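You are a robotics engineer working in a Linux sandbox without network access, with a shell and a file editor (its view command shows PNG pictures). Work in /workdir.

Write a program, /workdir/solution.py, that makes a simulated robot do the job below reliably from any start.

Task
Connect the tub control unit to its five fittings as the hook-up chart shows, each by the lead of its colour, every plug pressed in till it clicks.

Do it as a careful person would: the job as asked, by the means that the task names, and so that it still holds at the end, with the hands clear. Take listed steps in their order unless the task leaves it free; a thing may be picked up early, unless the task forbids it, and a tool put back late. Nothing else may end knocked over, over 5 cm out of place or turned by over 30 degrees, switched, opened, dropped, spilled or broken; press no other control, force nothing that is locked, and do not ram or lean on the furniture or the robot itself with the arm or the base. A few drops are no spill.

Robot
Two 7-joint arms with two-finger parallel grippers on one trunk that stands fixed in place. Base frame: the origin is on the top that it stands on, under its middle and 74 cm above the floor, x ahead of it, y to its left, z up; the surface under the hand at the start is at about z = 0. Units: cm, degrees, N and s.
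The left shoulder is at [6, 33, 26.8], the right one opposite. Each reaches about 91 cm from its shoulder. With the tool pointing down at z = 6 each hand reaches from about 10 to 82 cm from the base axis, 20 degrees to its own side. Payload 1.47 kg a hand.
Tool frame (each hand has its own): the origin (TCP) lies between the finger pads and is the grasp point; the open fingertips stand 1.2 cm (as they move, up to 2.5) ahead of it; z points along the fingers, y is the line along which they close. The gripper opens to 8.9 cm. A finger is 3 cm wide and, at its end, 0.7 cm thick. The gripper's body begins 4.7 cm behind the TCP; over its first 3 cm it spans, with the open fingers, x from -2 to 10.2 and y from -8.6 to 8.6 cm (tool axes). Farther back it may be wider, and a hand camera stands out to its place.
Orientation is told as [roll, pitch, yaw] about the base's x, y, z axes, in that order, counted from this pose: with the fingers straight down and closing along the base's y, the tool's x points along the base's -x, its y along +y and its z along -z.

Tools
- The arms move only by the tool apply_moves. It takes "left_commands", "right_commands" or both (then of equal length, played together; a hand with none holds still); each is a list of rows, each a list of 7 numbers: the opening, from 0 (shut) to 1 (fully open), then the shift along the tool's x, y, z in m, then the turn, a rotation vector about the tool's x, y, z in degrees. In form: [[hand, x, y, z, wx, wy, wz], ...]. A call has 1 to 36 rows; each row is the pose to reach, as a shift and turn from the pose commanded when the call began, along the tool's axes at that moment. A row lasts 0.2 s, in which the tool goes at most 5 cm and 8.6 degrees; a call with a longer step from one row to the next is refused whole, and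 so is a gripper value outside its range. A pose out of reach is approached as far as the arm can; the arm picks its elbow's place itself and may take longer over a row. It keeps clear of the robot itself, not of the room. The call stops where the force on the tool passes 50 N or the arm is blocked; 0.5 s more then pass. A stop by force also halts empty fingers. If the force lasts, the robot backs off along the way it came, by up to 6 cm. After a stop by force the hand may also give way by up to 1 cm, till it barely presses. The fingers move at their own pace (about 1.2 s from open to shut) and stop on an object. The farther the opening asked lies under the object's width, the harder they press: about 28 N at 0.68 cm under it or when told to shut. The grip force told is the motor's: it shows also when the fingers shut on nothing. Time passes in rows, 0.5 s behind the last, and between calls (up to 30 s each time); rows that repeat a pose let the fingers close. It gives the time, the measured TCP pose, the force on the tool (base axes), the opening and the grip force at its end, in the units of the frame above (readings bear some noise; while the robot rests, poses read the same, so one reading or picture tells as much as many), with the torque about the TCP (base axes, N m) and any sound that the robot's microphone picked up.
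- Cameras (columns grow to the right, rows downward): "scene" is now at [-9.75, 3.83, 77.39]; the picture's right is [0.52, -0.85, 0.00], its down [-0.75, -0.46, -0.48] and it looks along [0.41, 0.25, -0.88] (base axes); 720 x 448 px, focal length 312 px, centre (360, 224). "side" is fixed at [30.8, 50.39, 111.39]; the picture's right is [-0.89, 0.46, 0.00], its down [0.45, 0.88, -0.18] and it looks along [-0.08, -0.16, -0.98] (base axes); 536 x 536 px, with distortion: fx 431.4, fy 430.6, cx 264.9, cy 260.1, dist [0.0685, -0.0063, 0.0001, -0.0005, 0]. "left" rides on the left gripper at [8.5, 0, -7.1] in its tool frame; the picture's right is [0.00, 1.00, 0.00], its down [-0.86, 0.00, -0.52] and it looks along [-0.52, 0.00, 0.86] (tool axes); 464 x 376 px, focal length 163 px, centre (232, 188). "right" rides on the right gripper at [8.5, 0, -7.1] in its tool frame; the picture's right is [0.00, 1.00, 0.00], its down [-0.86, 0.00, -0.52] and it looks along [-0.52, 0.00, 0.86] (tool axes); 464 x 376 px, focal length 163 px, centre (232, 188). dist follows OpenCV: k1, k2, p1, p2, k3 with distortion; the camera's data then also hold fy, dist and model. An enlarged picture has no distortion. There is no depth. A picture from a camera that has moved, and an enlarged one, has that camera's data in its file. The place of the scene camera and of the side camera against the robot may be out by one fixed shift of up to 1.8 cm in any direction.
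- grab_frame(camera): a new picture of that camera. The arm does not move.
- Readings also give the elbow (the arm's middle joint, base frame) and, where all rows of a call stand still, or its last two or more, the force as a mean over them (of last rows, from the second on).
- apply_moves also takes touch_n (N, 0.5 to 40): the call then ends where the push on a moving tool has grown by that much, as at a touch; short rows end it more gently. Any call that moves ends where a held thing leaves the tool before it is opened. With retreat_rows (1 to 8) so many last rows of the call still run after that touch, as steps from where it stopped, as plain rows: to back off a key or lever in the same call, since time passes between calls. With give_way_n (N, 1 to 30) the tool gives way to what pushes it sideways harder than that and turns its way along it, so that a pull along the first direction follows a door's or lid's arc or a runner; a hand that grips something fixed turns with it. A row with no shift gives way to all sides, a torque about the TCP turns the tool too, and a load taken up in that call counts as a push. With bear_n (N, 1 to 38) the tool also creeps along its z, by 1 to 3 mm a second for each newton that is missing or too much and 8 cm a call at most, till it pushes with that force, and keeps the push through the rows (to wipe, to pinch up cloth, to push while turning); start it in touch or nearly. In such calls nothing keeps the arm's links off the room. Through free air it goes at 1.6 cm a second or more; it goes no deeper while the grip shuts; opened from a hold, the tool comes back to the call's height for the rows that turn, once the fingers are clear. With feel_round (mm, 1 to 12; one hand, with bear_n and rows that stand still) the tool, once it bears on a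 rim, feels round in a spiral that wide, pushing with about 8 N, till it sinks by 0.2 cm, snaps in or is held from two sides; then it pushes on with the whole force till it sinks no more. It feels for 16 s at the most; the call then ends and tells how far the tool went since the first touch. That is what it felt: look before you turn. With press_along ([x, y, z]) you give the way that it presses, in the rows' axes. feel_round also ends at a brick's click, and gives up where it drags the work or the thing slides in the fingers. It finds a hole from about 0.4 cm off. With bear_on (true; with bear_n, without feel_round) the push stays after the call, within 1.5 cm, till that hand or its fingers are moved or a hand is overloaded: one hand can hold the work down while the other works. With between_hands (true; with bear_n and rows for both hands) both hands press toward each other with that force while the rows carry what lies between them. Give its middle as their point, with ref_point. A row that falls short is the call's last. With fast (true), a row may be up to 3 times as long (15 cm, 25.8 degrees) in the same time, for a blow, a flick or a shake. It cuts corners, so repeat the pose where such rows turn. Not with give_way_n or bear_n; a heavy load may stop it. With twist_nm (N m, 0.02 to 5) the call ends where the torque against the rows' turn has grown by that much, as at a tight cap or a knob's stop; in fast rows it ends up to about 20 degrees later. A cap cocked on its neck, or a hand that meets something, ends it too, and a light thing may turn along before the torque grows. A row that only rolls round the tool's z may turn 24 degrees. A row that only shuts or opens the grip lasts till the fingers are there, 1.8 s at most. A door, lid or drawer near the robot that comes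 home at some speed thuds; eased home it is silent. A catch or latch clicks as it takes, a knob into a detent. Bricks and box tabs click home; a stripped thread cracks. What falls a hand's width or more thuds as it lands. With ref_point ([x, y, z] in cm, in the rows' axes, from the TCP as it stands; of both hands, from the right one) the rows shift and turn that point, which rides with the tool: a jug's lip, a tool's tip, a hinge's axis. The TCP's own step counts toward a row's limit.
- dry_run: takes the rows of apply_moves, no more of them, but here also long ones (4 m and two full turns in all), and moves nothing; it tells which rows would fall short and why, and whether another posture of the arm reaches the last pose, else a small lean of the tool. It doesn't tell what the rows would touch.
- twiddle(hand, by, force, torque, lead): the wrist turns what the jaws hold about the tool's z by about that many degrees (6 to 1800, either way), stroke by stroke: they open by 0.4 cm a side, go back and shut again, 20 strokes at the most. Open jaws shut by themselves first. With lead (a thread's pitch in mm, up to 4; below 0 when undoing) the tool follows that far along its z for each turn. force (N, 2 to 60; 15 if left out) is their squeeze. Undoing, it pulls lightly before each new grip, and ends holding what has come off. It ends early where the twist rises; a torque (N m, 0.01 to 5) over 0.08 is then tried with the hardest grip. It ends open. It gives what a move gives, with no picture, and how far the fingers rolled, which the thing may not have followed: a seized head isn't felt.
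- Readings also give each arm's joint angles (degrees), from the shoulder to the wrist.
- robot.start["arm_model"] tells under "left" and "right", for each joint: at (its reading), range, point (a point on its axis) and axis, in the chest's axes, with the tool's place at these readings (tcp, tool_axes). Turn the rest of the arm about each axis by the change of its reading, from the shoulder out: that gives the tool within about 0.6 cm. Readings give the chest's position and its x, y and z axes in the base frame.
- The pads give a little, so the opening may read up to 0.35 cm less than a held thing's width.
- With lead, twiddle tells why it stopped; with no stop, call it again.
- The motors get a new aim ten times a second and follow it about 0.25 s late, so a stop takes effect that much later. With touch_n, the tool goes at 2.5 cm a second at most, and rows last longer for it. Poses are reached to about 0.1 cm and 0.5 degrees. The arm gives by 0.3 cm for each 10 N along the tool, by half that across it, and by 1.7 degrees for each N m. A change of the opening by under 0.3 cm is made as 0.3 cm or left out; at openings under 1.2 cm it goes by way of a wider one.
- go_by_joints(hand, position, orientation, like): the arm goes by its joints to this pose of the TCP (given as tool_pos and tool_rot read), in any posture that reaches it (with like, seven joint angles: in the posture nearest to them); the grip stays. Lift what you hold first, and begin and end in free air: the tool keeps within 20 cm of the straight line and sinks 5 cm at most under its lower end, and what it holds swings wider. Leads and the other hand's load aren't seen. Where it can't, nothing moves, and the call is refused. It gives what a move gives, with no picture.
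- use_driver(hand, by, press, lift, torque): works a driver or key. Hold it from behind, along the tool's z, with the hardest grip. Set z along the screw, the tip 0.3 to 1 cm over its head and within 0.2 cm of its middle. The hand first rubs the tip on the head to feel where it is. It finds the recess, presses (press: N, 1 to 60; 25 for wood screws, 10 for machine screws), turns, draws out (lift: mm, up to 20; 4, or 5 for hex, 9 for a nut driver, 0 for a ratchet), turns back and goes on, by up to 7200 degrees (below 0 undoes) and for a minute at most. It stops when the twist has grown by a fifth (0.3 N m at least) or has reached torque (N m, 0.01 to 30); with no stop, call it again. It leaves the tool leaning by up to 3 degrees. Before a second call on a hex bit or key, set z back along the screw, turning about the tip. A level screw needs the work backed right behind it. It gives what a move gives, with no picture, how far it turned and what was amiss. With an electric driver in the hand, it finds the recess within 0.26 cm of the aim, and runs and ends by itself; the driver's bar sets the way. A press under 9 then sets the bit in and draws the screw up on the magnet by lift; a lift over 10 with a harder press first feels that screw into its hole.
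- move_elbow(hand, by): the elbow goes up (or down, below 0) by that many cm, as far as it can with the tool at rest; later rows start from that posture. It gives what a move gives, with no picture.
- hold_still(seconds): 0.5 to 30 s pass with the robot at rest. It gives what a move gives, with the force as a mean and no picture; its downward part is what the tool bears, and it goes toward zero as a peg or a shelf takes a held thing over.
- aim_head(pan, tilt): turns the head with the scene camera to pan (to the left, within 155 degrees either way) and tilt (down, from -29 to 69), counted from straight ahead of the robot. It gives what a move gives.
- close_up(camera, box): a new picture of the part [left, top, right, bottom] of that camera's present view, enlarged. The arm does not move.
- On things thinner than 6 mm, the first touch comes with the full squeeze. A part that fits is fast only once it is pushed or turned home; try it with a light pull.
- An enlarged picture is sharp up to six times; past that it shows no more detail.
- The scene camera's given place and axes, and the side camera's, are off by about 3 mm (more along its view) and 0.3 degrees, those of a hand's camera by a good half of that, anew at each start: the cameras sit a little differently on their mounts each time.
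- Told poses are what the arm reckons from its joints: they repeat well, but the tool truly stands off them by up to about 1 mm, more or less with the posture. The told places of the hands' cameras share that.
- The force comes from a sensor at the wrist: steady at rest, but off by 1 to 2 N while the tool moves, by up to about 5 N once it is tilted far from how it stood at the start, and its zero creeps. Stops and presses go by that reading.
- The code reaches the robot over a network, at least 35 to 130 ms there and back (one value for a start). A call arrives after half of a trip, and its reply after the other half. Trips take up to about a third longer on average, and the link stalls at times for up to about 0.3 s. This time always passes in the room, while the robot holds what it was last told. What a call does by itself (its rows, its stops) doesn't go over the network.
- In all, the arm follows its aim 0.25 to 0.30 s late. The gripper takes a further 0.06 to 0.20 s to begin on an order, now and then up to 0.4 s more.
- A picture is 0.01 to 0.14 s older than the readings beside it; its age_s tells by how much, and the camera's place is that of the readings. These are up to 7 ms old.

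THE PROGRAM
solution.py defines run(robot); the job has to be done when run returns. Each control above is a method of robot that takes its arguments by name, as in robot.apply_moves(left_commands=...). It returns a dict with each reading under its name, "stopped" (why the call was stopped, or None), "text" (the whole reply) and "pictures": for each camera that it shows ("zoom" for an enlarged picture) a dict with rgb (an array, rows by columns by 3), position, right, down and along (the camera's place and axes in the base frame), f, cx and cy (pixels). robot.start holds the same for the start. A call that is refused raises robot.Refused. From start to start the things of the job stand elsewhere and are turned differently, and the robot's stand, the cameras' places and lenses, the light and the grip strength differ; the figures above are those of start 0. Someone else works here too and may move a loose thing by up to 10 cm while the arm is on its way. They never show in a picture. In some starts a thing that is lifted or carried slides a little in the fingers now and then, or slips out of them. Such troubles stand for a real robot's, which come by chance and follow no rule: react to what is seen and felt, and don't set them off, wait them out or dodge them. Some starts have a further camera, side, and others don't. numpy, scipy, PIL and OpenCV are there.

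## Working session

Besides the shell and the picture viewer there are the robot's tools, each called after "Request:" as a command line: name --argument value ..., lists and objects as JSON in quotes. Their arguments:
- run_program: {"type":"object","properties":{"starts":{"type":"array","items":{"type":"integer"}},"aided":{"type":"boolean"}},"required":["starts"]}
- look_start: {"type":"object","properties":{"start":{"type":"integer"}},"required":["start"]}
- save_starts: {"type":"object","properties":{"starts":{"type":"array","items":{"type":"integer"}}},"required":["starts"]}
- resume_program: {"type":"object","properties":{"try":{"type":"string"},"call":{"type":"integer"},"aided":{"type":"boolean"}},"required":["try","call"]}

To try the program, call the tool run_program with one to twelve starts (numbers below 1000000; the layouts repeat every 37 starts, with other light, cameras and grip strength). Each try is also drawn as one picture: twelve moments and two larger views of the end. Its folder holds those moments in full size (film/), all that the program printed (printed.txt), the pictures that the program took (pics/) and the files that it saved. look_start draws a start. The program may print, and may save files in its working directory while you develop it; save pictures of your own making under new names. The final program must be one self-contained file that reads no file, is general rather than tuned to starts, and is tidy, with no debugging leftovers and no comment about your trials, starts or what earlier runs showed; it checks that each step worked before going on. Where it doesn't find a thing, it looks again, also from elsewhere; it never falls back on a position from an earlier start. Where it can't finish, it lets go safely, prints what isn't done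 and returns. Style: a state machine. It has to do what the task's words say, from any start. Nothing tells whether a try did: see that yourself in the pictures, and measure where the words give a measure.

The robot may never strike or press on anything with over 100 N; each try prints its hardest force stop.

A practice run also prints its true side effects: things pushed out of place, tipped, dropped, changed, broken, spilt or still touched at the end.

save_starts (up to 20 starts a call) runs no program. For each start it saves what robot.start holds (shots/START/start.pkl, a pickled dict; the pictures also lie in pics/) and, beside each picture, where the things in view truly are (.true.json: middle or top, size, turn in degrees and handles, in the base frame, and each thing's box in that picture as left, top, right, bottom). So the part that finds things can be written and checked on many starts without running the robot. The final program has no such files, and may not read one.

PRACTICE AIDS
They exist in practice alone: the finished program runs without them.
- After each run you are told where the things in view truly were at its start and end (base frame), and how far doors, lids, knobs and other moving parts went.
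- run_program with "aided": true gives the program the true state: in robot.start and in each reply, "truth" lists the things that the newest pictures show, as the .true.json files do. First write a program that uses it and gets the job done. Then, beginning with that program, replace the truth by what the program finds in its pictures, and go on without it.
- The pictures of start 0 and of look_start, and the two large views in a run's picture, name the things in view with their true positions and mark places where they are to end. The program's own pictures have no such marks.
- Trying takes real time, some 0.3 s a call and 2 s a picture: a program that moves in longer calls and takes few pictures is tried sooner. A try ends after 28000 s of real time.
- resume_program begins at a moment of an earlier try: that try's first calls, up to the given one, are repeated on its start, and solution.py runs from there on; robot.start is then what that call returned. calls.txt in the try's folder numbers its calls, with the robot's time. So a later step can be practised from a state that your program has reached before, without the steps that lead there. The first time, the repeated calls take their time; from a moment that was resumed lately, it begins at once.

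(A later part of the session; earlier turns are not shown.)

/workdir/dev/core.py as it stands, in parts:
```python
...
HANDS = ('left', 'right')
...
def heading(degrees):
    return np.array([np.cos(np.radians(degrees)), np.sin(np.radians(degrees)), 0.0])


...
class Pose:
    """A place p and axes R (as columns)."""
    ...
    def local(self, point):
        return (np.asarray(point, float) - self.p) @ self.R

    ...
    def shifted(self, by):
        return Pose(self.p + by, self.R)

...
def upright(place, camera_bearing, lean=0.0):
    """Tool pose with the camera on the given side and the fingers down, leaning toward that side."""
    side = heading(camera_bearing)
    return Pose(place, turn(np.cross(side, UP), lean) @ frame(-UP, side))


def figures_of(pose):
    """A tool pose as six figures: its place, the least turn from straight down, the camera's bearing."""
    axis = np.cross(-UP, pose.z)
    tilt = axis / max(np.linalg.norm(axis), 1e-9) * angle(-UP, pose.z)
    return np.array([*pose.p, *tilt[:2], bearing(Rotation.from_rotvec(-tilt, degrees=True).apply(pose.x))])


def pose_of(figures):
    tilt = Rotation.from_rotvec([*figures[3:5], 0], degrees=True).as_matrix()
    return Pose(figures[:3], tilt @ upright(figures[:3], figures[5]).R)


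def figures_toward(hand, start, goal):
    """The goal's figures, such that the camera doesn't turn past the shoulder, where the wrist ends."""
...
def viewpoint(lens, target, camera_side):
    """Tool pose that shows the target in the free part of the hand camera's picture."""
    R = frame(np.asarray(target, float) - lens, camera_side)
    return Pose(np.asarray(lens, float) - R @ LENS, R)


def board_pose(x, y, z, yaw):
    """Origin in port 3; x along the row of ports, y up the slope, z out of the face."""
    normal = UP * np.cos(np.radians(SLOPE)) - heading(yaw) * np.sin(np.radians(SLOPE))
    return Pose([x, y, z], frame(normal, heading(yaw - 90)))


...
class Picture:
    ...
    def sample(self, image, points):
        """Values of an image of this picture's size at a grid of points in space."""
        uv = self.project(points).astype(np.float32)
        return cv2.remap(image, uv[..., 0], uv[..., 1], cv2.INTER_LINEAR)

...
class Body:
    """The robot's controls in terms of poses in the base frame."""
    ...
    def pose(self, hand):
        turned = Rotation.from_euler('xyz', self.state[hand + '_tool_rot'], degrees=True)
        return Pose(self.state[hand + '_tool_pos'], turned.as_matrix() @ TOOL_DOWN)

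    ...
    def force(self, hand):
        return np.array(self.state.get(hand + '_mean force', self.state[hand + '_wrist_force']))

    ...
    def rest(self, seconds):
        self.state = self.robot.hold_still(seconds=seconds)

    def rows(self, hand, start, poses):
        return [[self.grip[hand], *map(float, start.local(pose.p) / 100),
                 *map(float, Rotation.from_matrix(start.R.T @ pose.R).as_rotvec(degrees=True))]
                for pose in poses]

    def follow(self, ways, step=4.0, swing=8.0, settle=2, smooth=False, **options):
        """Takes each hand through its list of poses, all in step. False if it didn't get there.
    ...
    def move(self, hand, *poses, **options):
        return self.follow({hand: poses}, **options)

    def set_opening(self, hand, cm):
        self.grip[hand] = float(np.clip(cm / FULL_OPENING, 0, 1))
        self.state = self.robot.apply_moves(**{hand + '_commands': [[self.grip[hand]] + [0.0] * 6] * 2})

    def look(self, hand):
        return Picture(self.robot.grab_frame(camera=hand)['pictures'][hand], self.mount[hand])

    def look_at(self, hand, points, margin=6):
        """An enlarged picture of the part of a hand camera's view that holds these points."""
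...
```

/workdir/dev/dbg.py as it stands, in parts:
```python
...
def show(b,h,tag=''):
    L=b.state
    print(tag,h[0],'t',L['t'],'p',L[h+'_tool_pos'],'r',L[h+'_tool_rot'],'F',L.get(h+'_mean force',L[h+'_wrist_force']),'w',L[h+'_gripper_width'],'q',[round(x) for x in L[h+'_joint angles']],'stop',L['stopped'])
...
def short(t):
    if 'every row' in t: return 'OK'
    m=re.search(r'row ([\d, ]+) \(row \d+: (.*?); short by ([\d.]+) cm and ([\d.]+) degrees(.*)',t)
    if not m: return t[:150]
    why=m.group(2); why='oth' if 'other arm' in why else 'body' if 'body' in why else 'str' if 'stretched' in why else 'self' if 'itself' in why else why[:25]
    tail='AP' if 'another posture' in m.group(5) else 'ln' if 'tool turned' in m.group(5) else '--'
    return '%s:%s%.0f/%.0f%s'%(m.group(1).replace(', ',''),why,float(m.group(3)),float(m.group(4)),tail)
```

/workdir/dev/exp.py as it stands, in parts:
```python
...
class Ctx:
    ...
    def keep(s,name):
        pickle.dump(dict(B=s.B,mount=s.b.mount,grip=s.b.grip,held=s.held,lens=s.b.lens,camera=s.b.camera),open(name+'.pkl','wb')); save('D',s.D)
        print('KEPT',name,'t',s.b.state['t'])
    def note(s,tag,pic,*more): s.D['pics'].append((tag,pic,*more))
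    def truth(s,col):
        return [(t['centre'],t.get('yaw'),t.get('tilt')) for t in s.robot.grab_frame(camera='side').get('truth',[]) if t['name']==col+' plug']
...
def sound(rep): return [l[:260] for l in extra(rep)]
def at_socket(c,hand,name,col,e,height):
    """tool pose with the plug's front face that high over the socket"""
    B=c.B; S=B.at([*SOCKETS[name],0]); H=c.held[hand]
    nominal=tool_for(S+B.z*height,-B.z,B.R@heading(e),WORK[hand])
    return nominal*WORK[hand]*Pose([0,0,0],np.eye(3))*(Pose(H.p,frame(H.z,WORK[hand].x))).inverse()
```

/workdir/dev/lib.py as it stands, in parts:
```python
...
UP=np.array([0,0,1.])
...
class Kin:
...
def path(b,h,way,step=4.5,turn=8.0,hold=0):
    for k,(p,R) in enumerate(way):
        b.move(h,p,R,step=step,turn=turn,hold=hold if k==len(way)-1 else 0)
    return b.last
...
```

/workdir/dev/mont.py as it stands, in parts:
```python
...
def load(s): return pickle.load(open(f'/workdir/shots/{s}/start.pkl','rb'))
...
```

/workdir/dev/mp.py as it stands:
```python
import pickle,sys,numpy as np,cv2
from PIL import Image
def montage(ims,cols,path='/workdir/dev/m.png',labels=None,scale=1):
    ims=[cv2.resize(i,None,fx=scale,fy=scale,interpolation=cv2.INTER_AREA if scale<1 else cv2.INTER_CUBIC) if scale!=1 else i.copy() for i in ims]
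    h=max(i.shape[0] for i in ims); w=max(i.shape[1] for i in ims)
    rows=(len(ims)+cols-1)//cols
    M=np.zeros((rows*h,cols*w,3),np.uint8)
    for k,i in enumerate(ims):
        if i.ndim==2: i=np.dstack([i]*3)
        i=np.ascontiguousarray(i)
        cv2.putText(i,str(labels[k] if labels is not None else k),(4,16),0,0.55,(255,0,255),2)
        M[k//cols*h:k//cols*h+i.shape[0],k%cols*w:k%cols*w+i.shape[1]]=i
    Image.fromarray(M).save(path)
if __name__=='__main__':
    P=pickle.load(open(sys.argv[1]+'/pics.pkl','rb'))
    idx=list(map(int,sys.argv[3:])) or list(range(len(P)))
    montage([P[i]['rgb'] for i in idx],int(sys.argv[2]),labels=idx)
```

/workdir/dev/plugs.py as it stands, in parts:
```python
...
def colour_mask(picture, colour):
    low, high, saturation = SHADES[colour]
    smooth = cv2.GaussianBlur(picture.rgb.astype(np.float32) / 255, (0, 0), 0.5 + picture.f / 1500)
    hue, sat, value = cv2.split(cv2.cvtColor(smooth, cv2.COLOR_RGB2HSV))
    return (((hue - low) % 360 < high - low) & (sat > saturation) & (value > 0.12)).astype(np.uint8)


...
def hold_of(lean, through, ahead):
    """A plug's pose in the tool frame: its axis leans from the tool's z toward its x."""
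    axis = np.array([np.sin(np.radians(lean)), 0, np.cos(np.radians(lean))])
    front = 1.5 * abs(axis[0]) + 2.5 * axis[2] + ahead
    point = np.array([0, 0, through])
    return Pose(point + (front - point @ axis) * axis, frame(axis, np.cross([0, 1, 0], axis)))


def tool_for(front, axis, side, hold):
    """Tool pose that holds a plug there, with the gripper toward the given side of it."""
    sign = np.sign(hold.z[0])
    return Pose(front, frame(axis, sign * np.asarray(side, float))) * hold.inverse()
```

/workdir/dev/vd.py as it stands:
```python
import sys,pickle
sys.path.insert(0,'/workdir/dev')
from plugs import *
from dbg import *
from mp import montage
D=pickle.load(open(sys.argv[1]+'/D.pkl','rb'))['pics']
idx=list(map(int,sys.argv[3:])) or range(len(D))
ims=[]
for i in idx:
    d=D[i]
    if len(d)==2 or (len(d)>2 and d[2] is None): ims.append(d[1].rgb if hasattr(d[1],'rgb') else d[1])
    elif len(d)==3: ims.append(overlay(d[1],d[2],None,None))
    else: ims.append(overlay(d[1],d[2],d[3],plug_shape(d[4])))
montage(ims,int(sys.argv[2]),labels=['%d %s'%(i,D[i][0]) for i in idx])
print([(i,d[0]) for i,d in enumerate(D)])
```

```bash
cd /workdir; python3 dev/vd.py runs/018_start0 3; tail -12 runs/018_start0/calls.txt
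```

```text
[(0, 'left'), (1, 'cross'), (2, 'right'), (3, 'cross'), (4, 'cross'), (5, 'cross')]
77 132.1 s hold_still
78 134.0 s move_elbow
79 138.9 s apply_moves
80 139.0 s grab_frame
81 139.1 s close_up
82 139.2 s grab_frame
83 139.3 s close_up
84 141.6 s apply_moves
85 145.9 s apply_moves
86 146.0 s close_up
87 146.1 s close_up
88 146.2 s grab_frame
```

View /workdir/dev/m.png

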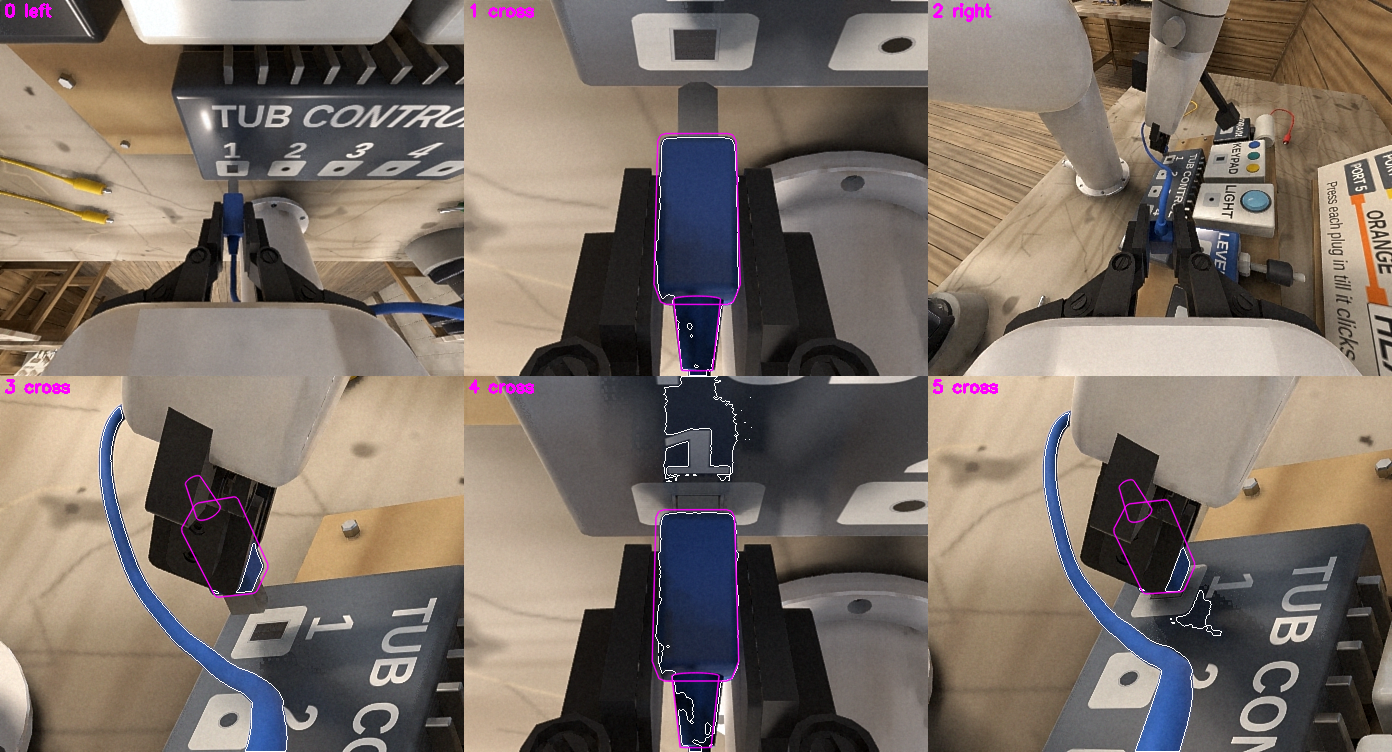

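```bash
cd /workdir; cat > solution.py <<'EOF'
import sys
sys.path.insert(0,'/workdir/dev')
from exp import *
def run(robot):
    c=Ctx(robot,'/workdir/runs/018_start0/s6.pkl'); b=c.b; B=c.B
    b.state=robot.hold_still(seconds=0.5); F0=b.force('left'); M0=np.array(b.state['left_moment'])
    def rep(tag):
        P=b.pose('left')*c.held['left']
        print(tag,B.local(P.p),'axis',(P.z@B.R).round(3),'F',(b.force('left')-F0)@B.R,'M',(b.state['left_moment']-M0)@B.R,[s for s in sound(b.state) if not s.startswith('stopped')])
    rep('start')
    try:
        for k in range(16):
            F=(b.force('left')-F0)@B.R
            d=B.R@np.array([*(F[:2]*0.012),-0.18])
            b.state=robot.apply_moves(left_commands=[[0.,*map(float,d@b.pose('left').R/100),0,0,0]]*3); rep(k)
            if (b.force('left')-F0)@B.z>38: break
        P=b.pose('left')*c.held['left']
        for h in HANDS:
            z=b.look_at(h,[P.at([0,0,3]),P.at([0,0,-4])],5); c.note('cross',z,colour_mask(z,'blue'),P,'blue')
        print(c.truth('blue'))
    finally:
        c.keep('s7')
EOF
```

```text
(no output)
```

Request:
resume_program --try "018_start0" --call 84 --aided true

```text
start 0: the program ran to its end; ended at 158 s after 16 calls; force stops 0; side effects: ctl blue lead a is still touched; ctl blue lead b is still touched; picture: runs/019_start0/film.png
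truly, at the start (base frame, cm): red lead middle [47.4, 72.2, 0.3]; red plug middle [41.7, 63.5, 0.7], turned 166.0 degrees; red plug middle [48.2, 61.8, 0.7], turned 166.0 degrees; blue lead middle [33.0, 69.2, 0.3]; blue plug middle [30.0, 59.0, 0.8], turned -178.0 degrees; blue plug middle [36.8, 59.3, 0.8], turned -178.0 degrees; yellow lead middle [15.7, 67.5, 0.3]; yellow plug middle [8.6, 59.8, 0.7], turned 156.0 degrees; yellow plug middle [14.8, 57.1, 0.7], turned 156.0 degrees; green lead middle [16.9, -4.7, 0.3]; green plug middle [10.9, 5.1, 0.8], turned 14.0 degrees; green plug middle [17.5, 6.8, 0.8], turned 14.0 degrees; orange lead middle [42.8, -7.1, 0.3]; orange plug middle [40.3, 4.0, 0.8], turned -4.0 degrees; orange plug middle [47.1, 3.5, 0.8], turned -4.0 degrees; hook-up chart middle [60.0, 30.8, 13.4], turned -97.0 degrees
truly, at the end (base frame, cm): red lead middle [47.4, 72.2, 0.3]; red plug middle [41.7, 63.5, 0.7], turned 166.0 degrees; red plug middle [48.2, 61.8, 0.7], turned 166.0 degrees; blue lead middle [21.9, 28.6, 16.4]; blue plug middle [20.0, 38.8, 6.7], turned 180.0 degrees; blue plug middle [26.1, 18.0, 19.3], turned -160.0 degrees; yellow lead middle [15.7, 67.5, 0.3]; yellow plug middle [8.6, 59.8, 0.7], turned 156.0 degrees; yellow plug middle [14.8, 57.1, 0.7], turned 156.0 degrees; green lead middle [16.9, -4.7, 0.3]; green plug middle [10.9, 5.1, 0.8], turned 14.0 degrees; green plug middle [17.5, 6.8, 0.8], turned 14.0 degrees; orange lead middle [42.8, -7.1, 0.3]; orange plug middle [40.3, 4.0, 0.8], turned -4.0 degrees; orange plug middle [47.1, 3.5, 0.8], turned -4.0 degrees; hook-up chart middle [60.0, 30.8, 13.4], turned -97.0 degrees
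start [-8.83  0.05  0.96] axis [ 0. -0. -1.] F [0. 0. 0.] M [0. 0. 0.] []
0 [-8.83  0.06  0.92] axis [ 0. -0. -1.] F [ 0.17 -0.12  5.26] M [-0.02  0.   -0.01] []
1 [-8.83  0.07  0.82] axis [-0. -0. -1.] F [ 1.07 -0.57  7.53] M [-0.08 -0.02  0.01] []
2 [-8.84  0.05  0.61] axis [-0.  0. -1.] F [0.17 0.15 4.94] M [-0.01  0.03 -0.  ] []
3 [-8.85  0.06  0.54] axis [ 0. -0. -1.] F [ 1.6  -1.04 10.02] M [-0.07 -0.05  0.  ] []
4 [-8.81  0.1   0.49] axis [-0.   -0.01 -1.  ] F [-0.36 -1.97 14.41] M [-0.19  0.06 -0.02] []
5 [-8.82  0.09  0.39] axis [-0.   -0.01 -1.  ] F [-0.73 -1.95 16.97] M [-0.19  0.08 -0.02] []
6 [-8.83  0.08  0.02] axis [-0. -0. -1.] F [ 0.25 -1.38 16.11] M [-0.08  0.02 -0.01] ['heard: snap']
7 [-8.84  0.09 -0.06] axis [-0. -0. -1.] F [-0.01 -0.31 15.65] M [-0.15  0.01 -0.  ] []
8 [-8.84  0.1  -0.07] axis [-0.   -0.01 -1.  ] F [ 2.05 -1.48 22.24] M [-0.31 -0.02 -0.  ] []
9 [-8.84  0.09 -0.08] axis [-0.   -0.01 -1.  ] F [-0.34 -3.31 30.72] M [-0.52 -0.04 -0.01] []
10 [-8.84  0.09 -0.09] axis [-0.   -0.01 -1.  ] F [-0.18 -3.45 34.25] M [-0.48 -0.   -0.03] []
11 [-8.82  0.11 -0.14] axis [-0.   -0.01 -1.  ] F [ 0.46 -3.4  39.46] M [-0.34 -0.    0.  ] []
[([20.0, 38.8, 6.7], 180.0, 25), ([26.1, 18.0, 19.3], -160.0, 4)]
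KEPT s7 t 158.0
```

```bash
cd /workdir; tail -18 runs/019_start0/calls.txt | head -12; cat >> dev/exp.py <<'EOF'
def nudge(c,hand,d,rows=3,**kw):
    b=c.b
    b.state=c.robot.apply_moves(**{hand+'_commands':[[b.grip[hand],*map(float,d@b.pose(hand).R/100),0,0,0]]*rows},**kw)
def insert(c,hand,name,col,e):
    b=c.b; B=c.B; S=Pose(B.at([*SOCKETS[name],0]),B.R)
    b.move(hand,at_socket(c,hand,name,col,e,PIN[col]+0.8),settle=3,step=2)
    b.move(hand,at_socket(c,hand,name,col,e,PIN[col]+0.6),settle=4)
    F0=b.force(hand); show(b,hand,'hover')
    def rep(tag):
        P=b.pose(hand)*c.held[hand]
        print(tag,S.local(P.p),'ax',(P.z@B.R)[:2].round(2),'F',((b.force(hand)-F0)@B.R).round(1),b.state.get('heard',''))
        return S.local(P.p)
    P=b.pose(hand)*c.held[hand]
    z=b.look_at(hand,[P.at([0,0,PIN[col]+2]),P.at([0,0,-4])],5); c.note('hover',z,colour_mask(z,col),P,col)
    b.move(hand,at_socket(c,hand,name,col,e,0.4),step=0.2,touch_n=4); h=rep('touch')[2]
    if h>PIN[col]-0.25:
        b.state=c.robot.apply_moves(**{hand+'_commands':[[0.]*7]*10},bear_n=8,feel_round=4,press_along=[float(v) for v in c.held[hand].z]); rep('feel'); print(sound(b.state))
    b.rest(0.5); ok=False
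    for k in range(25):
        F=(b.force(hand)-F0)@B.R
        if F[2]>40: break
        nudge(c,hand,B.R@np.array([*(F[:2]*0.012),-0.2])); rep(k)
        if 'heard' in b.state['text']: ok=True; print([k for k in b.state if 'left' not in k and 'right' not in k]); break
    F=(b.force(hand)-F0)@b.pose(hand).R
    nudge(c,hand,b.pose(hand).R@(F*[.015,.015,.03])); rep('relax')
    return ok
def let_go(c,hand,e):
    b=c.b; B=c.B
    b.set_opening(hand,2.8); T=b.pose(hand); s=B.R@heading(e)
    b.move(hand,T.shifted(B.z*1.5+s*2),T.shifted(B.z*6+s*6),step=1.5); c.held.pop(hand)
EOF
cat > solution.py <<'EOF'
import sys
sys.path.insert(0,'/workdir/dev')
from exp import *
def run(robot):
    c=Ctx(robot,'/workdir/runs/018_start0/s6.pkl'); b=c.b; B=c.B
    try:
        nudge(c,'left',B.z*0.4); let_go(c,'left',90)
        b.move('left',upright([32,50,28],20),upright([30,62,30],60)); 
        c.note('side',robot.grab_frame(camera='side')['pictures']['side']['rgb']); c.note('R',b.look('right'))
        b.move('right',at_socket(c,'right','KEYPAD','blue',0,8).shifted([0,-6,0]),at_socket(c,'right','KEYPAD','blue',0,5))
        insert(c,'right','KEYPAD','blue',0)
        let_go(c,'right',0)
        b.move('right',b.pose('right').shifted([2,-12,5]))
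        mid=B.at([0,5.4,3])
        c.note('R',b.look_at('right',[B.at([-20,0,0]),B.at([0,15,12]),B.at([0,-5,12])]))
        b.move('left',viewpoint(mid+[14,8,24],mid+[0,8,0],[1,0,0]),settle=3);  c.note('L',b.look_at('left',[B.at([-20,0,0]),B.at([10,15,8]),B.at([0,-5,8])]))
        print(c.truth('blue'))
    finally:
        c.keep('s8')
EOF
```

```text
83 139.3 s close_up
84 141.9 s apply_moves
85 143.0 s hold_still
86 144.2 s apply_moves
87 145.5 s apply_moves
88 146.7 s apply_moves
89 148.0 s apply_moves
90 149.2 s apply_moves
91 150.5 s apply_moves
92 151.7 s apply_moves
93 153.0 s apply_moves
94 154.2 s apply_moves
```

Request:
resume_program --try "019_start0" --call 93 --aided true

```text
start 0: the program ran to its end; ended at 233 s after 46 calls; force stops 0; side effects: none; picture: runs/020_start0/film.png
truly, at the start (base frame, cm): red lead middle [47.4, 72.2, 0.3]; red plug middle [41.7, 63.5, 0.7], turned 166.0 degrees; red plug middle [48.2, 61.8, 0.7], turned 166.0 degrees; blue lead middle [33.0, 69.2, 0.3]; blue plug middle [30.0, 59.0, 0.8], turned -178.0 degrees; blue plug middle [36.8, 59.3, 0.8], turned -178.0 degrees; yellow lead middle [15.7, 67.5, 0.3]; yellow plug middle [8.6, 59.8, 0.7], turned 156.0 degrees; yellow plug middle [14.8, 57.1, 0.7], turned 156.0 degrees; green lead middle [16.9, -4.7, 0.3]; green plug middle [10.9, 5.1, 0.8], turned 14.0 degrees; green plug middle [17.5, 6.8, 0.8], turned 14.0 degrees; orange lead middle [42.8, -7.1, 0.3]; orange plug middle [40.3, 4.0, 0.8], turned -4.0 degrees; orange plug middle [47.1, 3.5, 0.8], turned -4.0 degrees; hook-up chart middle [60.0, 30.8, 13.4], turned -97.0 degrees
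truly, at the end (base frame, cm): red lead middle [47.4, 72.2, 0.3]; red plug middle [41.7, 63.5, 0.7], turned 166.0 degrees; red plug middle [48.2, 61.8, 0.7], turned 166.0 degrees; blue lead middle [16.1, 30.8, 4.2]; blue plug middle [20.0, 38.8, 6.7], turned -180.0 degrees; blue plug middle [13.7, 20.5, 1.1], turned -96.0 degrees; yellow lead middle [15.7, 67.5, 0.3]; yellow plug middle [8.6, 59.8, 0.7], turned 156.0 degrees; yellow plug middle [14.8, 57.1, 0.7], turned 156.0 degrees; green lead middle [16.9, -4.7, 0.3]; green plug middle [10.9, 5.1, 0.8], turned 14.0 degrees; green plug middle [17.5, 6.8, 0.8], turned 14.0 degrees; orange lead middle [42.8, -7.1, 0.3]; orange plug middle [40.3, 4.0, 0.8], turned -4.0 degrees; orange plug middle [47.1, 3.5, 0.8], turned -4.0 degrees; hook-up chart middle [60.0, 30.8, 13.4], turned -97.0 degrees
d 4.0 degrees)']
NOT THERE None ['right hand out of reach, approached as far as the arm can: row 1 (row 1: joint 1 at its end (1 is at the shoulder); short by 1.8 cm and 1.0 degrees)']
NOT THERE None ['right hand out of reach, approached as far as the arm can: row 1 (row 1: joint 1 at its end (1 is at the shoulder); short by 3.2 cm and 1.0 degrees)']
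hover r t 167.1 p [26.05, 29.34, 19.79] r [42.8, 56.5, -49.7] F [-0.1, 0.0, -0.2] w 1.68 q [175, -101, -87, 119, -142, 44, 24] stop None
NOT THERE None ['right hand out of reach, approached as far as the arm can: row 3 (row 3: joint 1 at its end (1 is at the shoulder); short by 0.4 cm and 0.0 degrees)']
touch [7.5  0.1  7.53] ax [-0.   -0.05] F [ 0.1  0.  -0. ] 
feel [ 7.44 -0.18  1.46] ax [-0.02 -0.04] F [-0.3  0.6  6.4] 
['the right tool went since the first touch: [0.02, 0.03, -0.01]']
0 [ 7.45 -0.19  1.46] ax [-0.02 -0.04] F [-0.6  1.3  9.2] 
1 [ 7.44 -0.22  1.46] ax [-0.02 -0.04] F [ 1.1  1.6 11.8] 
2 [ 7.44 -0.22  1.45] ax [-0.02 -0.04] F [ 0.9  1.4 14.3] 
3 [ 7.43 -0.23  1.46] ax [-0.03 -0.04] F [ 0.7  1.3 16.7] 
4 [ 7.42 -0.23  1.45] ax [-0.03 -0.04] F [ 1.5  1.1 18.6] 
5 [ 7.42 -0.23  1.45] ax [-0.03 -0.04] F [-0.1  1.5 20.7] 
6 [ 7.41 -0.24  1.45] ax [-0.04 -0.04] F [ 1.3  1.9 23.2] 
7 [ 7.4  -0.24  1.45] ax [-0.04 -0.04] F [ 0.8  1.3 24.5] 
8 [ 7.39 -0.24  1.46] ax [-0.05 -0.04] F [ 0.4  1.3 26.9] 
9 [ 7.39 -0.24  1.46] ax [-0.05 -0.04] F [ 1.2  1.8 29.5] 
10 [ 7.38 -0.26  1.45] ax [-0.05 -0.04] F [-0.1  2.  31.7] 
11 [ 7.39 -0.26  1.45] ax [-0.06 -0.04] F [-0.8  1.6 33.2] 
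12 [ 7.39 -0.27  1.44] ax [-0.06 -0.04] F [ 0.7  1.7 35.7] 
13 [ 7.37 -0.3   1.43] ax [-0.06 -0.04] F [-0.   1.3 36.9] 
14 [ 7.33 -0.29  1.29] ax [-0.07 -0.04] F [-2.   1.1 38.1] 
15 [ 7.18 -0.34  0.01] ax [-0.05 -0.04] F [-6.8  0.3 28.7] 
16 [ 7.22 -0.34  0.02] ax [-0.05 -0.04] F [-4.5  0.2 28.8] 
17 [ 7.26 -0.35  0.01] ax [-0.05 -0.04] F [-2.8 -0.  30.6] 
18 [ 7.25 -0.36 -0.01] ax [-0.05 -0.04] F [-1.2  0.1 33. ] 
19 [ 7.12 -0.38 -0.22] ax [-0.05 -0.04] F [-2.4  0.2 33.5] 
20 [ 7.   -0.41 -0.47] ax [-0.05 -0.04] F [-4.5  0.  33.4] 
21 [ 7.   -0.41 -0.52] ax [-0.06 -0.04] F [-5.   0.2 33.7] 
22 [ 7.   -0.41 -0.52] ax [-0.06 -0.04] F [-3.   0.3 36.1] 
23 [ 7.   -0.41 -0.53] ax [-0.06 -0.04] F [-1.1  0.1 37.9] 
24 [ 7.   -0.41 -0.54] ax [-0.07 -0.04] F [-0.8  1.  40. ] 
relax [ 6.99 -0.41 -0.54] ax [-0.07 -0.04] F [-5.6 -0.3 32.5] 
NOT THERE None []
[([20.0, 38.8, 6.7], -180.0, 25), ([13.7, 20.5, 1.1], -96.0, 90)]
KEPT s8 t 232.8
```

```bash
cd /workdir; python3 dev/vd.py runs/020_start0 3
```

```text
[(0, 'side'), (1, 'R'), (2, 'hover'), (3, 'R'), (4, 'L')]
```

View /workdir/dev/m.png

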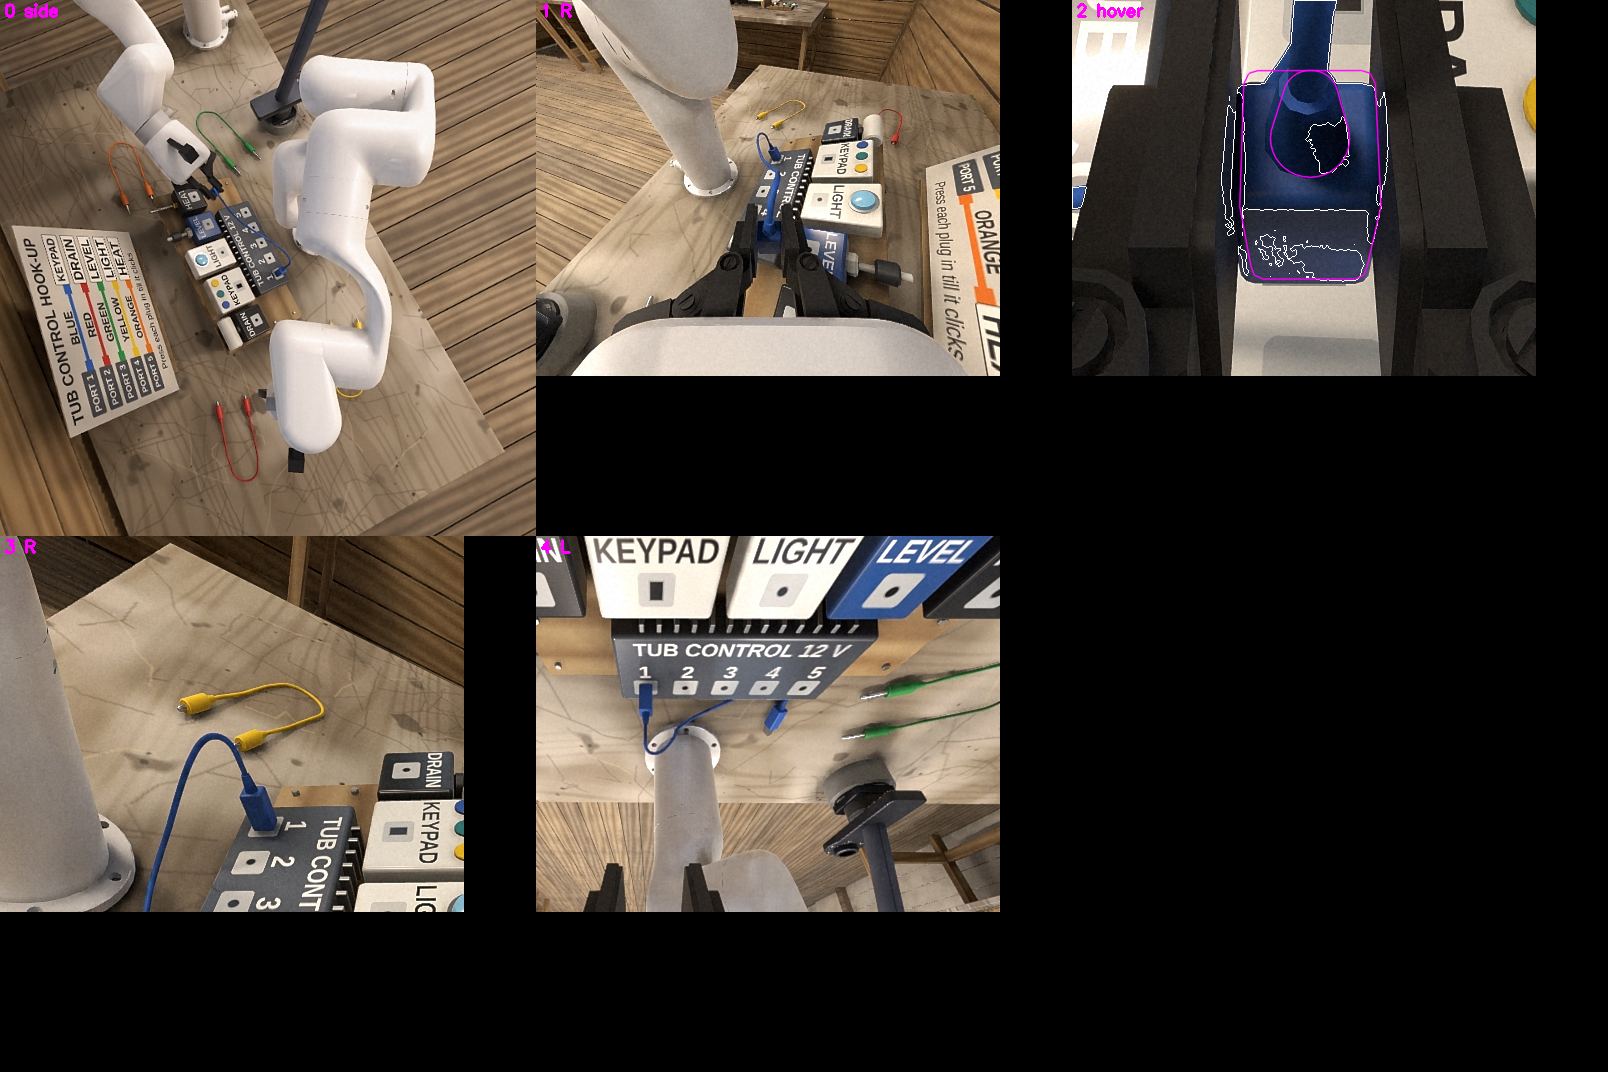

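```bash
cd /workdir; sed -n 80,100p dev/lib.py; cat > dev/ik.py <<'EOF'
import sys,pickle
sys.path.insert(0,'/workdir/dev')
from plugs import *
from lib import Kin
from dbg import *
M=pickle.load(open('/workdir/shots/0/start.pkl','rb'))['arm_model']
K={h:Kin(M[h]) for h in HANDS}
def fk(h,q):
    p,R,P,A=K[h].fk(np.array(q,float)); return Pose(p,R)
def jac(h,q):
    a,B,P,A=K[h].fk(q); return a,B,np.r_[np.cross(A,a-P).T/100,A.T],P
def path(h,start,goals,step=4,swing=8):
    tr=[figures_of(start)]
    for g in goals:
        s=tr[-1]; leg=figures_toward(h,s,g)-s
        n=int(np.ceil(max(np.linalg.norm(leg[:3])/step,(np.linalg.norm(leg[3:5])+abs(leg[5]))/swing,.5)))
        tr+=[s+leg*k/n for k in range(1,n+1)]
    return [pose_of(f) for f in tr[1:]]
def track(h,q,poses,W=np.ones(7),pref=None,gain=0,sub=1):
    q=np.array(q,float); Q=[]
    for T in poses:
        for it in range(8):
            a,B,J,P=jac(h,q)
            e=np.r_[(T.p-a)/100,Rotation.from_matrix(T.R@B.T).as_rotvec()]
            Ji=(W[:,None]*J.T)@np.linalg.inv((J*W)@J.T+1e-5*np.eye(6))
            dq=np.degrees(Ji@e)
            if pref is not None and it<2: dq+=gain*(np.eye(7)-Ji@J)@(pref-q)
            q=q+dq
        Q.append(q.copy())
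    return np.array(Q)
if __name__=='__main__':
    from exp import WORK
    R=lambda p,s: tool_for(np.array(p,float),-UP,heading(s),WORK['right'])
    cases=[('right',[25,-16,13,93,4,103,72],lambda T:[T.shifted([0,-4,-5]),R([36,-12,27],-85)],[66,-52,-56,152,29,49,-95]),
      ('right',[66,-52,-56,152,29,49,-95],lambda T:[R([34,15,27],-70),R([27,18,20],-70),R([26,18,18],-70)],[154,-44,-89,135,62,10,-121]),
      ('right',[122,-44,-114,100,15,95,-120],lambda T:[fk('right',[31,-39,-54,158,40,61,-119])],[31,-39,-54,158,40,61,-119]),
      ('right',[54,-32,-50,127,40,84,-102],lambda T:[fk('right',[25,-16,13,93,4,103,72])],[25,-16,13,93,4,103,72]),
      ('left',[-50,-36,72,120,71,77,84],lambda T:[fk('left',[-106,-36,115,76,57,112,47])],[-106,-36,115,76,57,112,47]),
      ('left',[-57,13,3,137,16,47,25],lambda T:[Pose([*T.p[:2],45],T.R),upright([34,55,54],30,15),upright([35,15,54],-30,15),fk('left',[-22,-8,65,84,14,86,-26])],[-22,-8,65,84,14,86,-26])]
    for h,q,g,res in cases:
        T=fk(h,q); print(h,track(h,q,path(h,T,g(T)))[-1].round(),'real',res)
EOF
python3 dev/ik.py
```

```text
            Ji=J.T@np.linalg.inv(J@J.T+0.5*np.eye(6))
            dq=np.degrees(Ji@e)+(0.2 if k<it*.7 else 0)*(np.eye(7)-Ji@J)@(pref-q)
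            dq*=min(1,15/np.abs(dq).max())
            q=np.clip(q+dq,s.rng[:,0]+2,s.rng[:,1]-2)
        return q,np.linalg.norm(e)
def board_axes(yaw):
    Z=Rot.from_euler('z',yaw,degrees=True).as_matrix(); s,c=np.sin(np.radians(25)),np.cos(np.radians(25))
    return Z@[0,-1,0],Z@[c,0,s],Z@[-s,0,c]
UV={'1':(-8.8,0),'2':(-4.4,0),'3':(0,0),'4':(4.4,0),'5':(8.8,0),'DRAIN':(-16.7,10.8),'KEYPAD':(-7.8,10.8),'LIGHT':(1.2,10.8),'LEVEL':(9,10.8),'HEAT':(16.7,10.8)}
def path(b,h,way,step=4.5,turn=8.0,hold=0):
    for k,(p,R) in enumerate(way):
        b.move(h,p,R,step=step,turn=turn,hold=hold if k==len(way)-1 else 0)
    return b.last
def yawR(a): return rot_of([0,0,a])
right [ 64. -49. -54. 151.  33.  51. -98.] real [66, -52, -56, 152, 29, 49, -95]
right [ 154.  -42.  -89.  135.   66.   12. -123.] real [154, -44, -89, 135, 62, 10, -121]
right [  32.  -40.  -55.  158.   39.   60. -118.] real [31, -39, -54, 158, 40, 61, -119]
right [ 27. -16.  12.  93.   4. 103.  72.] real [25, -16, 13, 93, 4, 103, 72]
left [-106.  -36.  115.   76.   57.  112.   47.] real [-106, -36, 115, 76, 57, 112, 47]
left [-25.  -9.  67.  84.  15.  86. -27.] real [-22, -8, 65, 84, 14, 86, -26]
```

```bash
cd /workdir; cat > solution.py <<'EOF'
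import sys
sys.path.insert(0,'/workdir/dev')
from exp import *
def run(robot):
    b=Body(robot); B=board_pose(20.55,30,5.4,0)
    b.follow({'right':[upright([36,3,30],90),upright([36,15,26],-20)]})
    show(b,'right')
    for park in (upright([-15,70,40],120),upright([6,75,34],90),upright([30,70,36],60),upright([50,62,40],40)):
        b.move('left',park); b.state=robot.move_elbow(hand='left',by=20); show(b,'left')
        for port,es in (('KEYPAD',(0,)),('DRAIN',(25,35))):
            S=B.at([*SOCKETS[port],0])
            for e in es:
                out=[]
                for lean in (30,35,40,45):
                    H=hold_of(lean,.9,.5); side=B.R@heading(e)
                    T=[tool_for(S+B.z*h+off,-B.z,side,H) for h,off in ((6,[3,-6,0]),(4,0),(2.2,0),(0,0))]
                    b.grip['right']=0.2
                    out.append(short(robot.dry_run(right_commands=b.rows('right',b.pose('right'),T))['text']))
                print(port[:3],e,' '.join(out))
EOF
```

```text
(no output)
```

Request:
run_program --starts '[0]'

```text
start 0: the program ran to its end; ended at 25 s after 58 calls; force stops 0; side effects: none; picture: runs/021_start0/film.png
truly, at the start (base frame, cm): red lead middle [47.4, 72.2, 0.3]; red plug middle [41.7, 63.5, 0.7], turned 166.0 degrees; red plug middle [48.2, 61.8, 0.7], turned 166.0 degrees; blue lead middle [33.0, 69.2, 0.3]; blue plug middle [30.0, 59.0, 0.8], turned -178.0 degrees; blue plug middle [36.8, 59.3, 0.8], turned -178.0 degrees; yellow lead middle [15.7, 67.5, 0.3]; yellow plug middle [8.6, 59.8, 0.7], turned 156.0 degrees; yellow plug middle [14.8, 57.1, 0.7], turned 156.0 degrees; green lead middle [16.9, -4.7, 0.3]; green plug middle [10.9, 5.1, 0.8], turned 14.0 degrees; green plug middle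 [17.5, 6.8, 0.8], turned 14.0 degrees; orange lead middle [42.8, -7.1, 0.3]; orange plug middle [40.3, 4.0, 0.8], turned -4.0 degrees; orange plug middle [47.1, 3.5, 0.8], turned -4.0 degrees; hook-up chart middle [60.0, 30.8, 13.4], turned -97.0 degrees
truly, at the end (base frame, cm): red lead middle [47.4, 72.2, 0.3]; red plug middle [41.7, 63.5, 0.7], turned 166.0 degrees; red plug middle [48.2, 61.8, 0.7], turned 166.0 degrees; blue lead middle [33.0, 69.2, 0.3]; blue plug middle [30.0, 59.0, 0.8], turned -178.0 degrees; blue plug middle [36.8, 59.3, 0.8], turned -178.0 degrees; yellow lead middle [15.7, 67.5, 0.3]; yellow plug middle [8.6, 59.8, 0.7], turned 156.0 degrees; yellow plug middle [14.8, 57.1, 0.7], turned 156.0 degrees; green lead middle [16.9, -4.7, 0.3]; green plug middle [10.9, 5.1, 0.8], turned 14.0 degrees; green plug middle [17.5, 6.8, 0.8], turned 14.0 degrees; orange lead middle [42.8, -7.1, 0.3]; orange plug middle [40.3, 4.0, 0.8], turned -4.0 degrees; orange plug middle [47.1, 3.5, 0.8], turned -4.0 degrees; hook-up chart middle [60.0, 30.8, 13.4], turned -97.0 degrees
 r t 6.9 p [35.95, 14.99, 26.01] r [0.3, 0.0, 160.1] F [0.1, 0.17, 0.03] w 8.88 q [53, 18, 6, 89, -2, 74, 79] stop None
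 l t 10.5 p [-14.97, 69.95, 40.05] r [0.1, -0.1, -59.8] F [-0.1, 0.1, 0.0] w 8.88 q [-88, -10, -28, 98, -5, 91, 5] stop None
KEY 0 234:oth3/0ln 23:oth2/0AP 2:oth0/0AP OK
DRA 25 23:oth2/0ln OK OK OK
DRA 35 234:str1/0ln OK OK OK
 l t 14.8 p [5.98, 74.92, 33.91] r [-0.2, -0.2, -90.0] F [0.0, 0.0, -0.1] w 8.88 q [-76, -12, -13, 111, -3, 81, 2] stop None
KEY 0 234:oth4/0ln 234:oth2/0AP 2:oth1/0AP OK
DRA 25 23:oth1/0ln OK OK OK
DRA 35 234:str1/0ln OK OK OK
 l t 19.5 p [29.97, 69.94, 35.97] r [-0.2, 0.2, -120.1] F [-0.2, 0.2, -0.2] w 8.88 q [-58, -7, 1, 103, 0, 84, 3] stop None
KEY 0 234:oth4/0ln 234:oth3/0ln 2:oth1/0AP OK
DRA 25 2:oth1/0ln OK OK OK
DRA 35 234:oth2/0ln OK OK OK
 l t 23.9 p [49.94, 61.99, 40.02] r [0.1, 0.1, -139.9] F [0.0, -0.1, -0.2] w 8.88 q [-48, 13, 17, 73, -4, 94, 9] stop None
KEY 0 234:oth4/0ln 234:oth3/0ln 23:oth1/0AP OK
DRA 25 2:oth1/0AP OK OK OK
DRA 35 234:str1/0ln OK OK OK
```

```bash
cd /workdir; cat > solution.py <<'EOF'
import sys
sys.path.insert(0,'/workdir/dev')
from exp import *
def run(robot):
    c=Ctx(robot,'/workdir/runs/013_start0/s1.pkl'); b=c.b
    b.grip={'left':1.5/FULL_OPENING,'right':1.}
    b.move('right',upright([36,-25,28],90,70))
    b.move('left',upright([33,55,38],60),upright([38,15,30],0))
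    for side in (0,90):
        b.move('left',upright([38,15,26],side),settle=3); T=b.pose('left')
        b.move('right',viewpoint(T.p+[0,-32,5],T.p+[0,0,5],UP),settle=3)
        z=b.look_at('right',T.at([[x,y,z] for x in (-4,12) for y in (-7,7) for z in (-15,3)]),0); c.note('g',z,None,T)
    c.keep('g')
EOF
```

```text
(no output)
```

Request:
resume_program --try "013_start0" --call 3

```text
start 0: the program ran to its end; ended at 23 s after 8 calls; force stops 0; side effects: none; picture: runs/022_start0/film.png
truly, at the start (base frame, cm): red lead middle [47.4, 72.2, 0.3]; red plug middle [41.7, 63.5, 0.7], turned 166.0 degrees; red plug middle [48.2, 61.8, 0.7], turned 166.0 degrees; blue lead middle [33.0, 69.2, 0.3]; blue plug middle [30.0, 59.0, 0.8], turned -178.0 degrees; blue plug middle [36.8, 59.3, 0.8], turned -178.0 degrees; yellow lead middle [15.7, 67.5, 0.3]; yellow plug middle [8.6, 59.8, 0.7], turned 156.0 degrees; yellow plug middle [14.8, 57.1, 0.7], turned 156.0 degrees; green lead middle [16.9, -4.7, 0.3]; green plug middle [10.9, 5.1, 0.8], turned 14.0 degrees; green plug middle [17.5, 6.8, 0.8], turned 14.0 degrees; orange lead middle [42.8, -7.1, 0.3]; orange plug middle [40.3, 4.0, 0.8], turned -4.0 degrees; orange plug middle [47.1, 3.5, 0.8], turned -4.0 degrees; hook-up chart middle [60.0, 30.8, 13.4], turned -97.0 degrees
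truly, at the end (base frame, cm): red lead middle [47.4, 72.2, 0.3]; red plug middle [41.7, 63.5, 0.7], turned 166.0 degrees; red plug middle [48.2, 61.8, 0.7], turned 166.0 degrees; blue lead middle [33.0, 69.2, 0.3]; blue plug middle [30.0, 59.0, 0.8], turned -178.0 degrees; blue plug middle [36.8, 59.3, 0.8], turned -178.0 degrees; yellow lead middle [15.7, 67.5, 0.3]; yellow plug middle [8.6, 59.8, 0.7], turned 156.0 degrees; yellow plug middle [14.8, 57.1, 0.7], turned 156.0 degrees; green lead middle [16.9, -4.7, 0.3]; green plug middle [10.9, 5.1, 0.8], turned 14.0 degrees; green plug middle [17.5, 6.8, 0.8], turned 14.0 degrees; orange lead middle [42.8, -7.1, 0.3]; orange plug middle [40.3, 4.0, 0.8], turned -4.0 degrees; orange plug middle [47.1, 3.5, 0.8], turned -4.0 degrees; hook-up chart middle [60.0, 30.8, 13.4], turned -97.0 degrees
KEPT g t 22.4
```

```bash
cd /workdir; python3 - <<'EOF'
import sys,pickle; sys.path.insert(0,'dev')
from plugs import *
from mp import montage
D=pickle.load(open('runs/022_start0/D.pkl','rb'))['pics']
ims=[]
for k,(tag,z,_,T) in enumerate(D):
    s=30
    a=np.arange(-8,14,1/s) if k==0 else np.arange(-9,9,1/s); zz=np.arange(-17,4,1/s)
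    P=T.p+a[None,:,None]*(T.x if k==0 else T.y)+zz[:,None,None]*T.z
    im=z.sample(z.rgb,P)
    im=np.clip(255*(im/255.)**0.6,0,255).astype(np.uint8)
    for v in range(int(a[0]),int(a[-1])+1,1):
        if v%2==0:
            x=int((v-a[0])*s); cv2.line(im,(x,0),(x,len(zz)),(0,255,255),1); cv2.putText(im,str(v),(x+2,len(zz)-4),0,.4,(255,255,0),1)
    for v in range(-16,4,2):
        y=int((v-zz[0])*s); cv2.line(im,(0,y),(len(a),y),(0,255,255),1); cv2.putText(im,str(v),(2,y-2),0,.4,(255,255,0),1)
    ims.append(im)
montage(ims,2)
EOF
```

```text
(no output)
```

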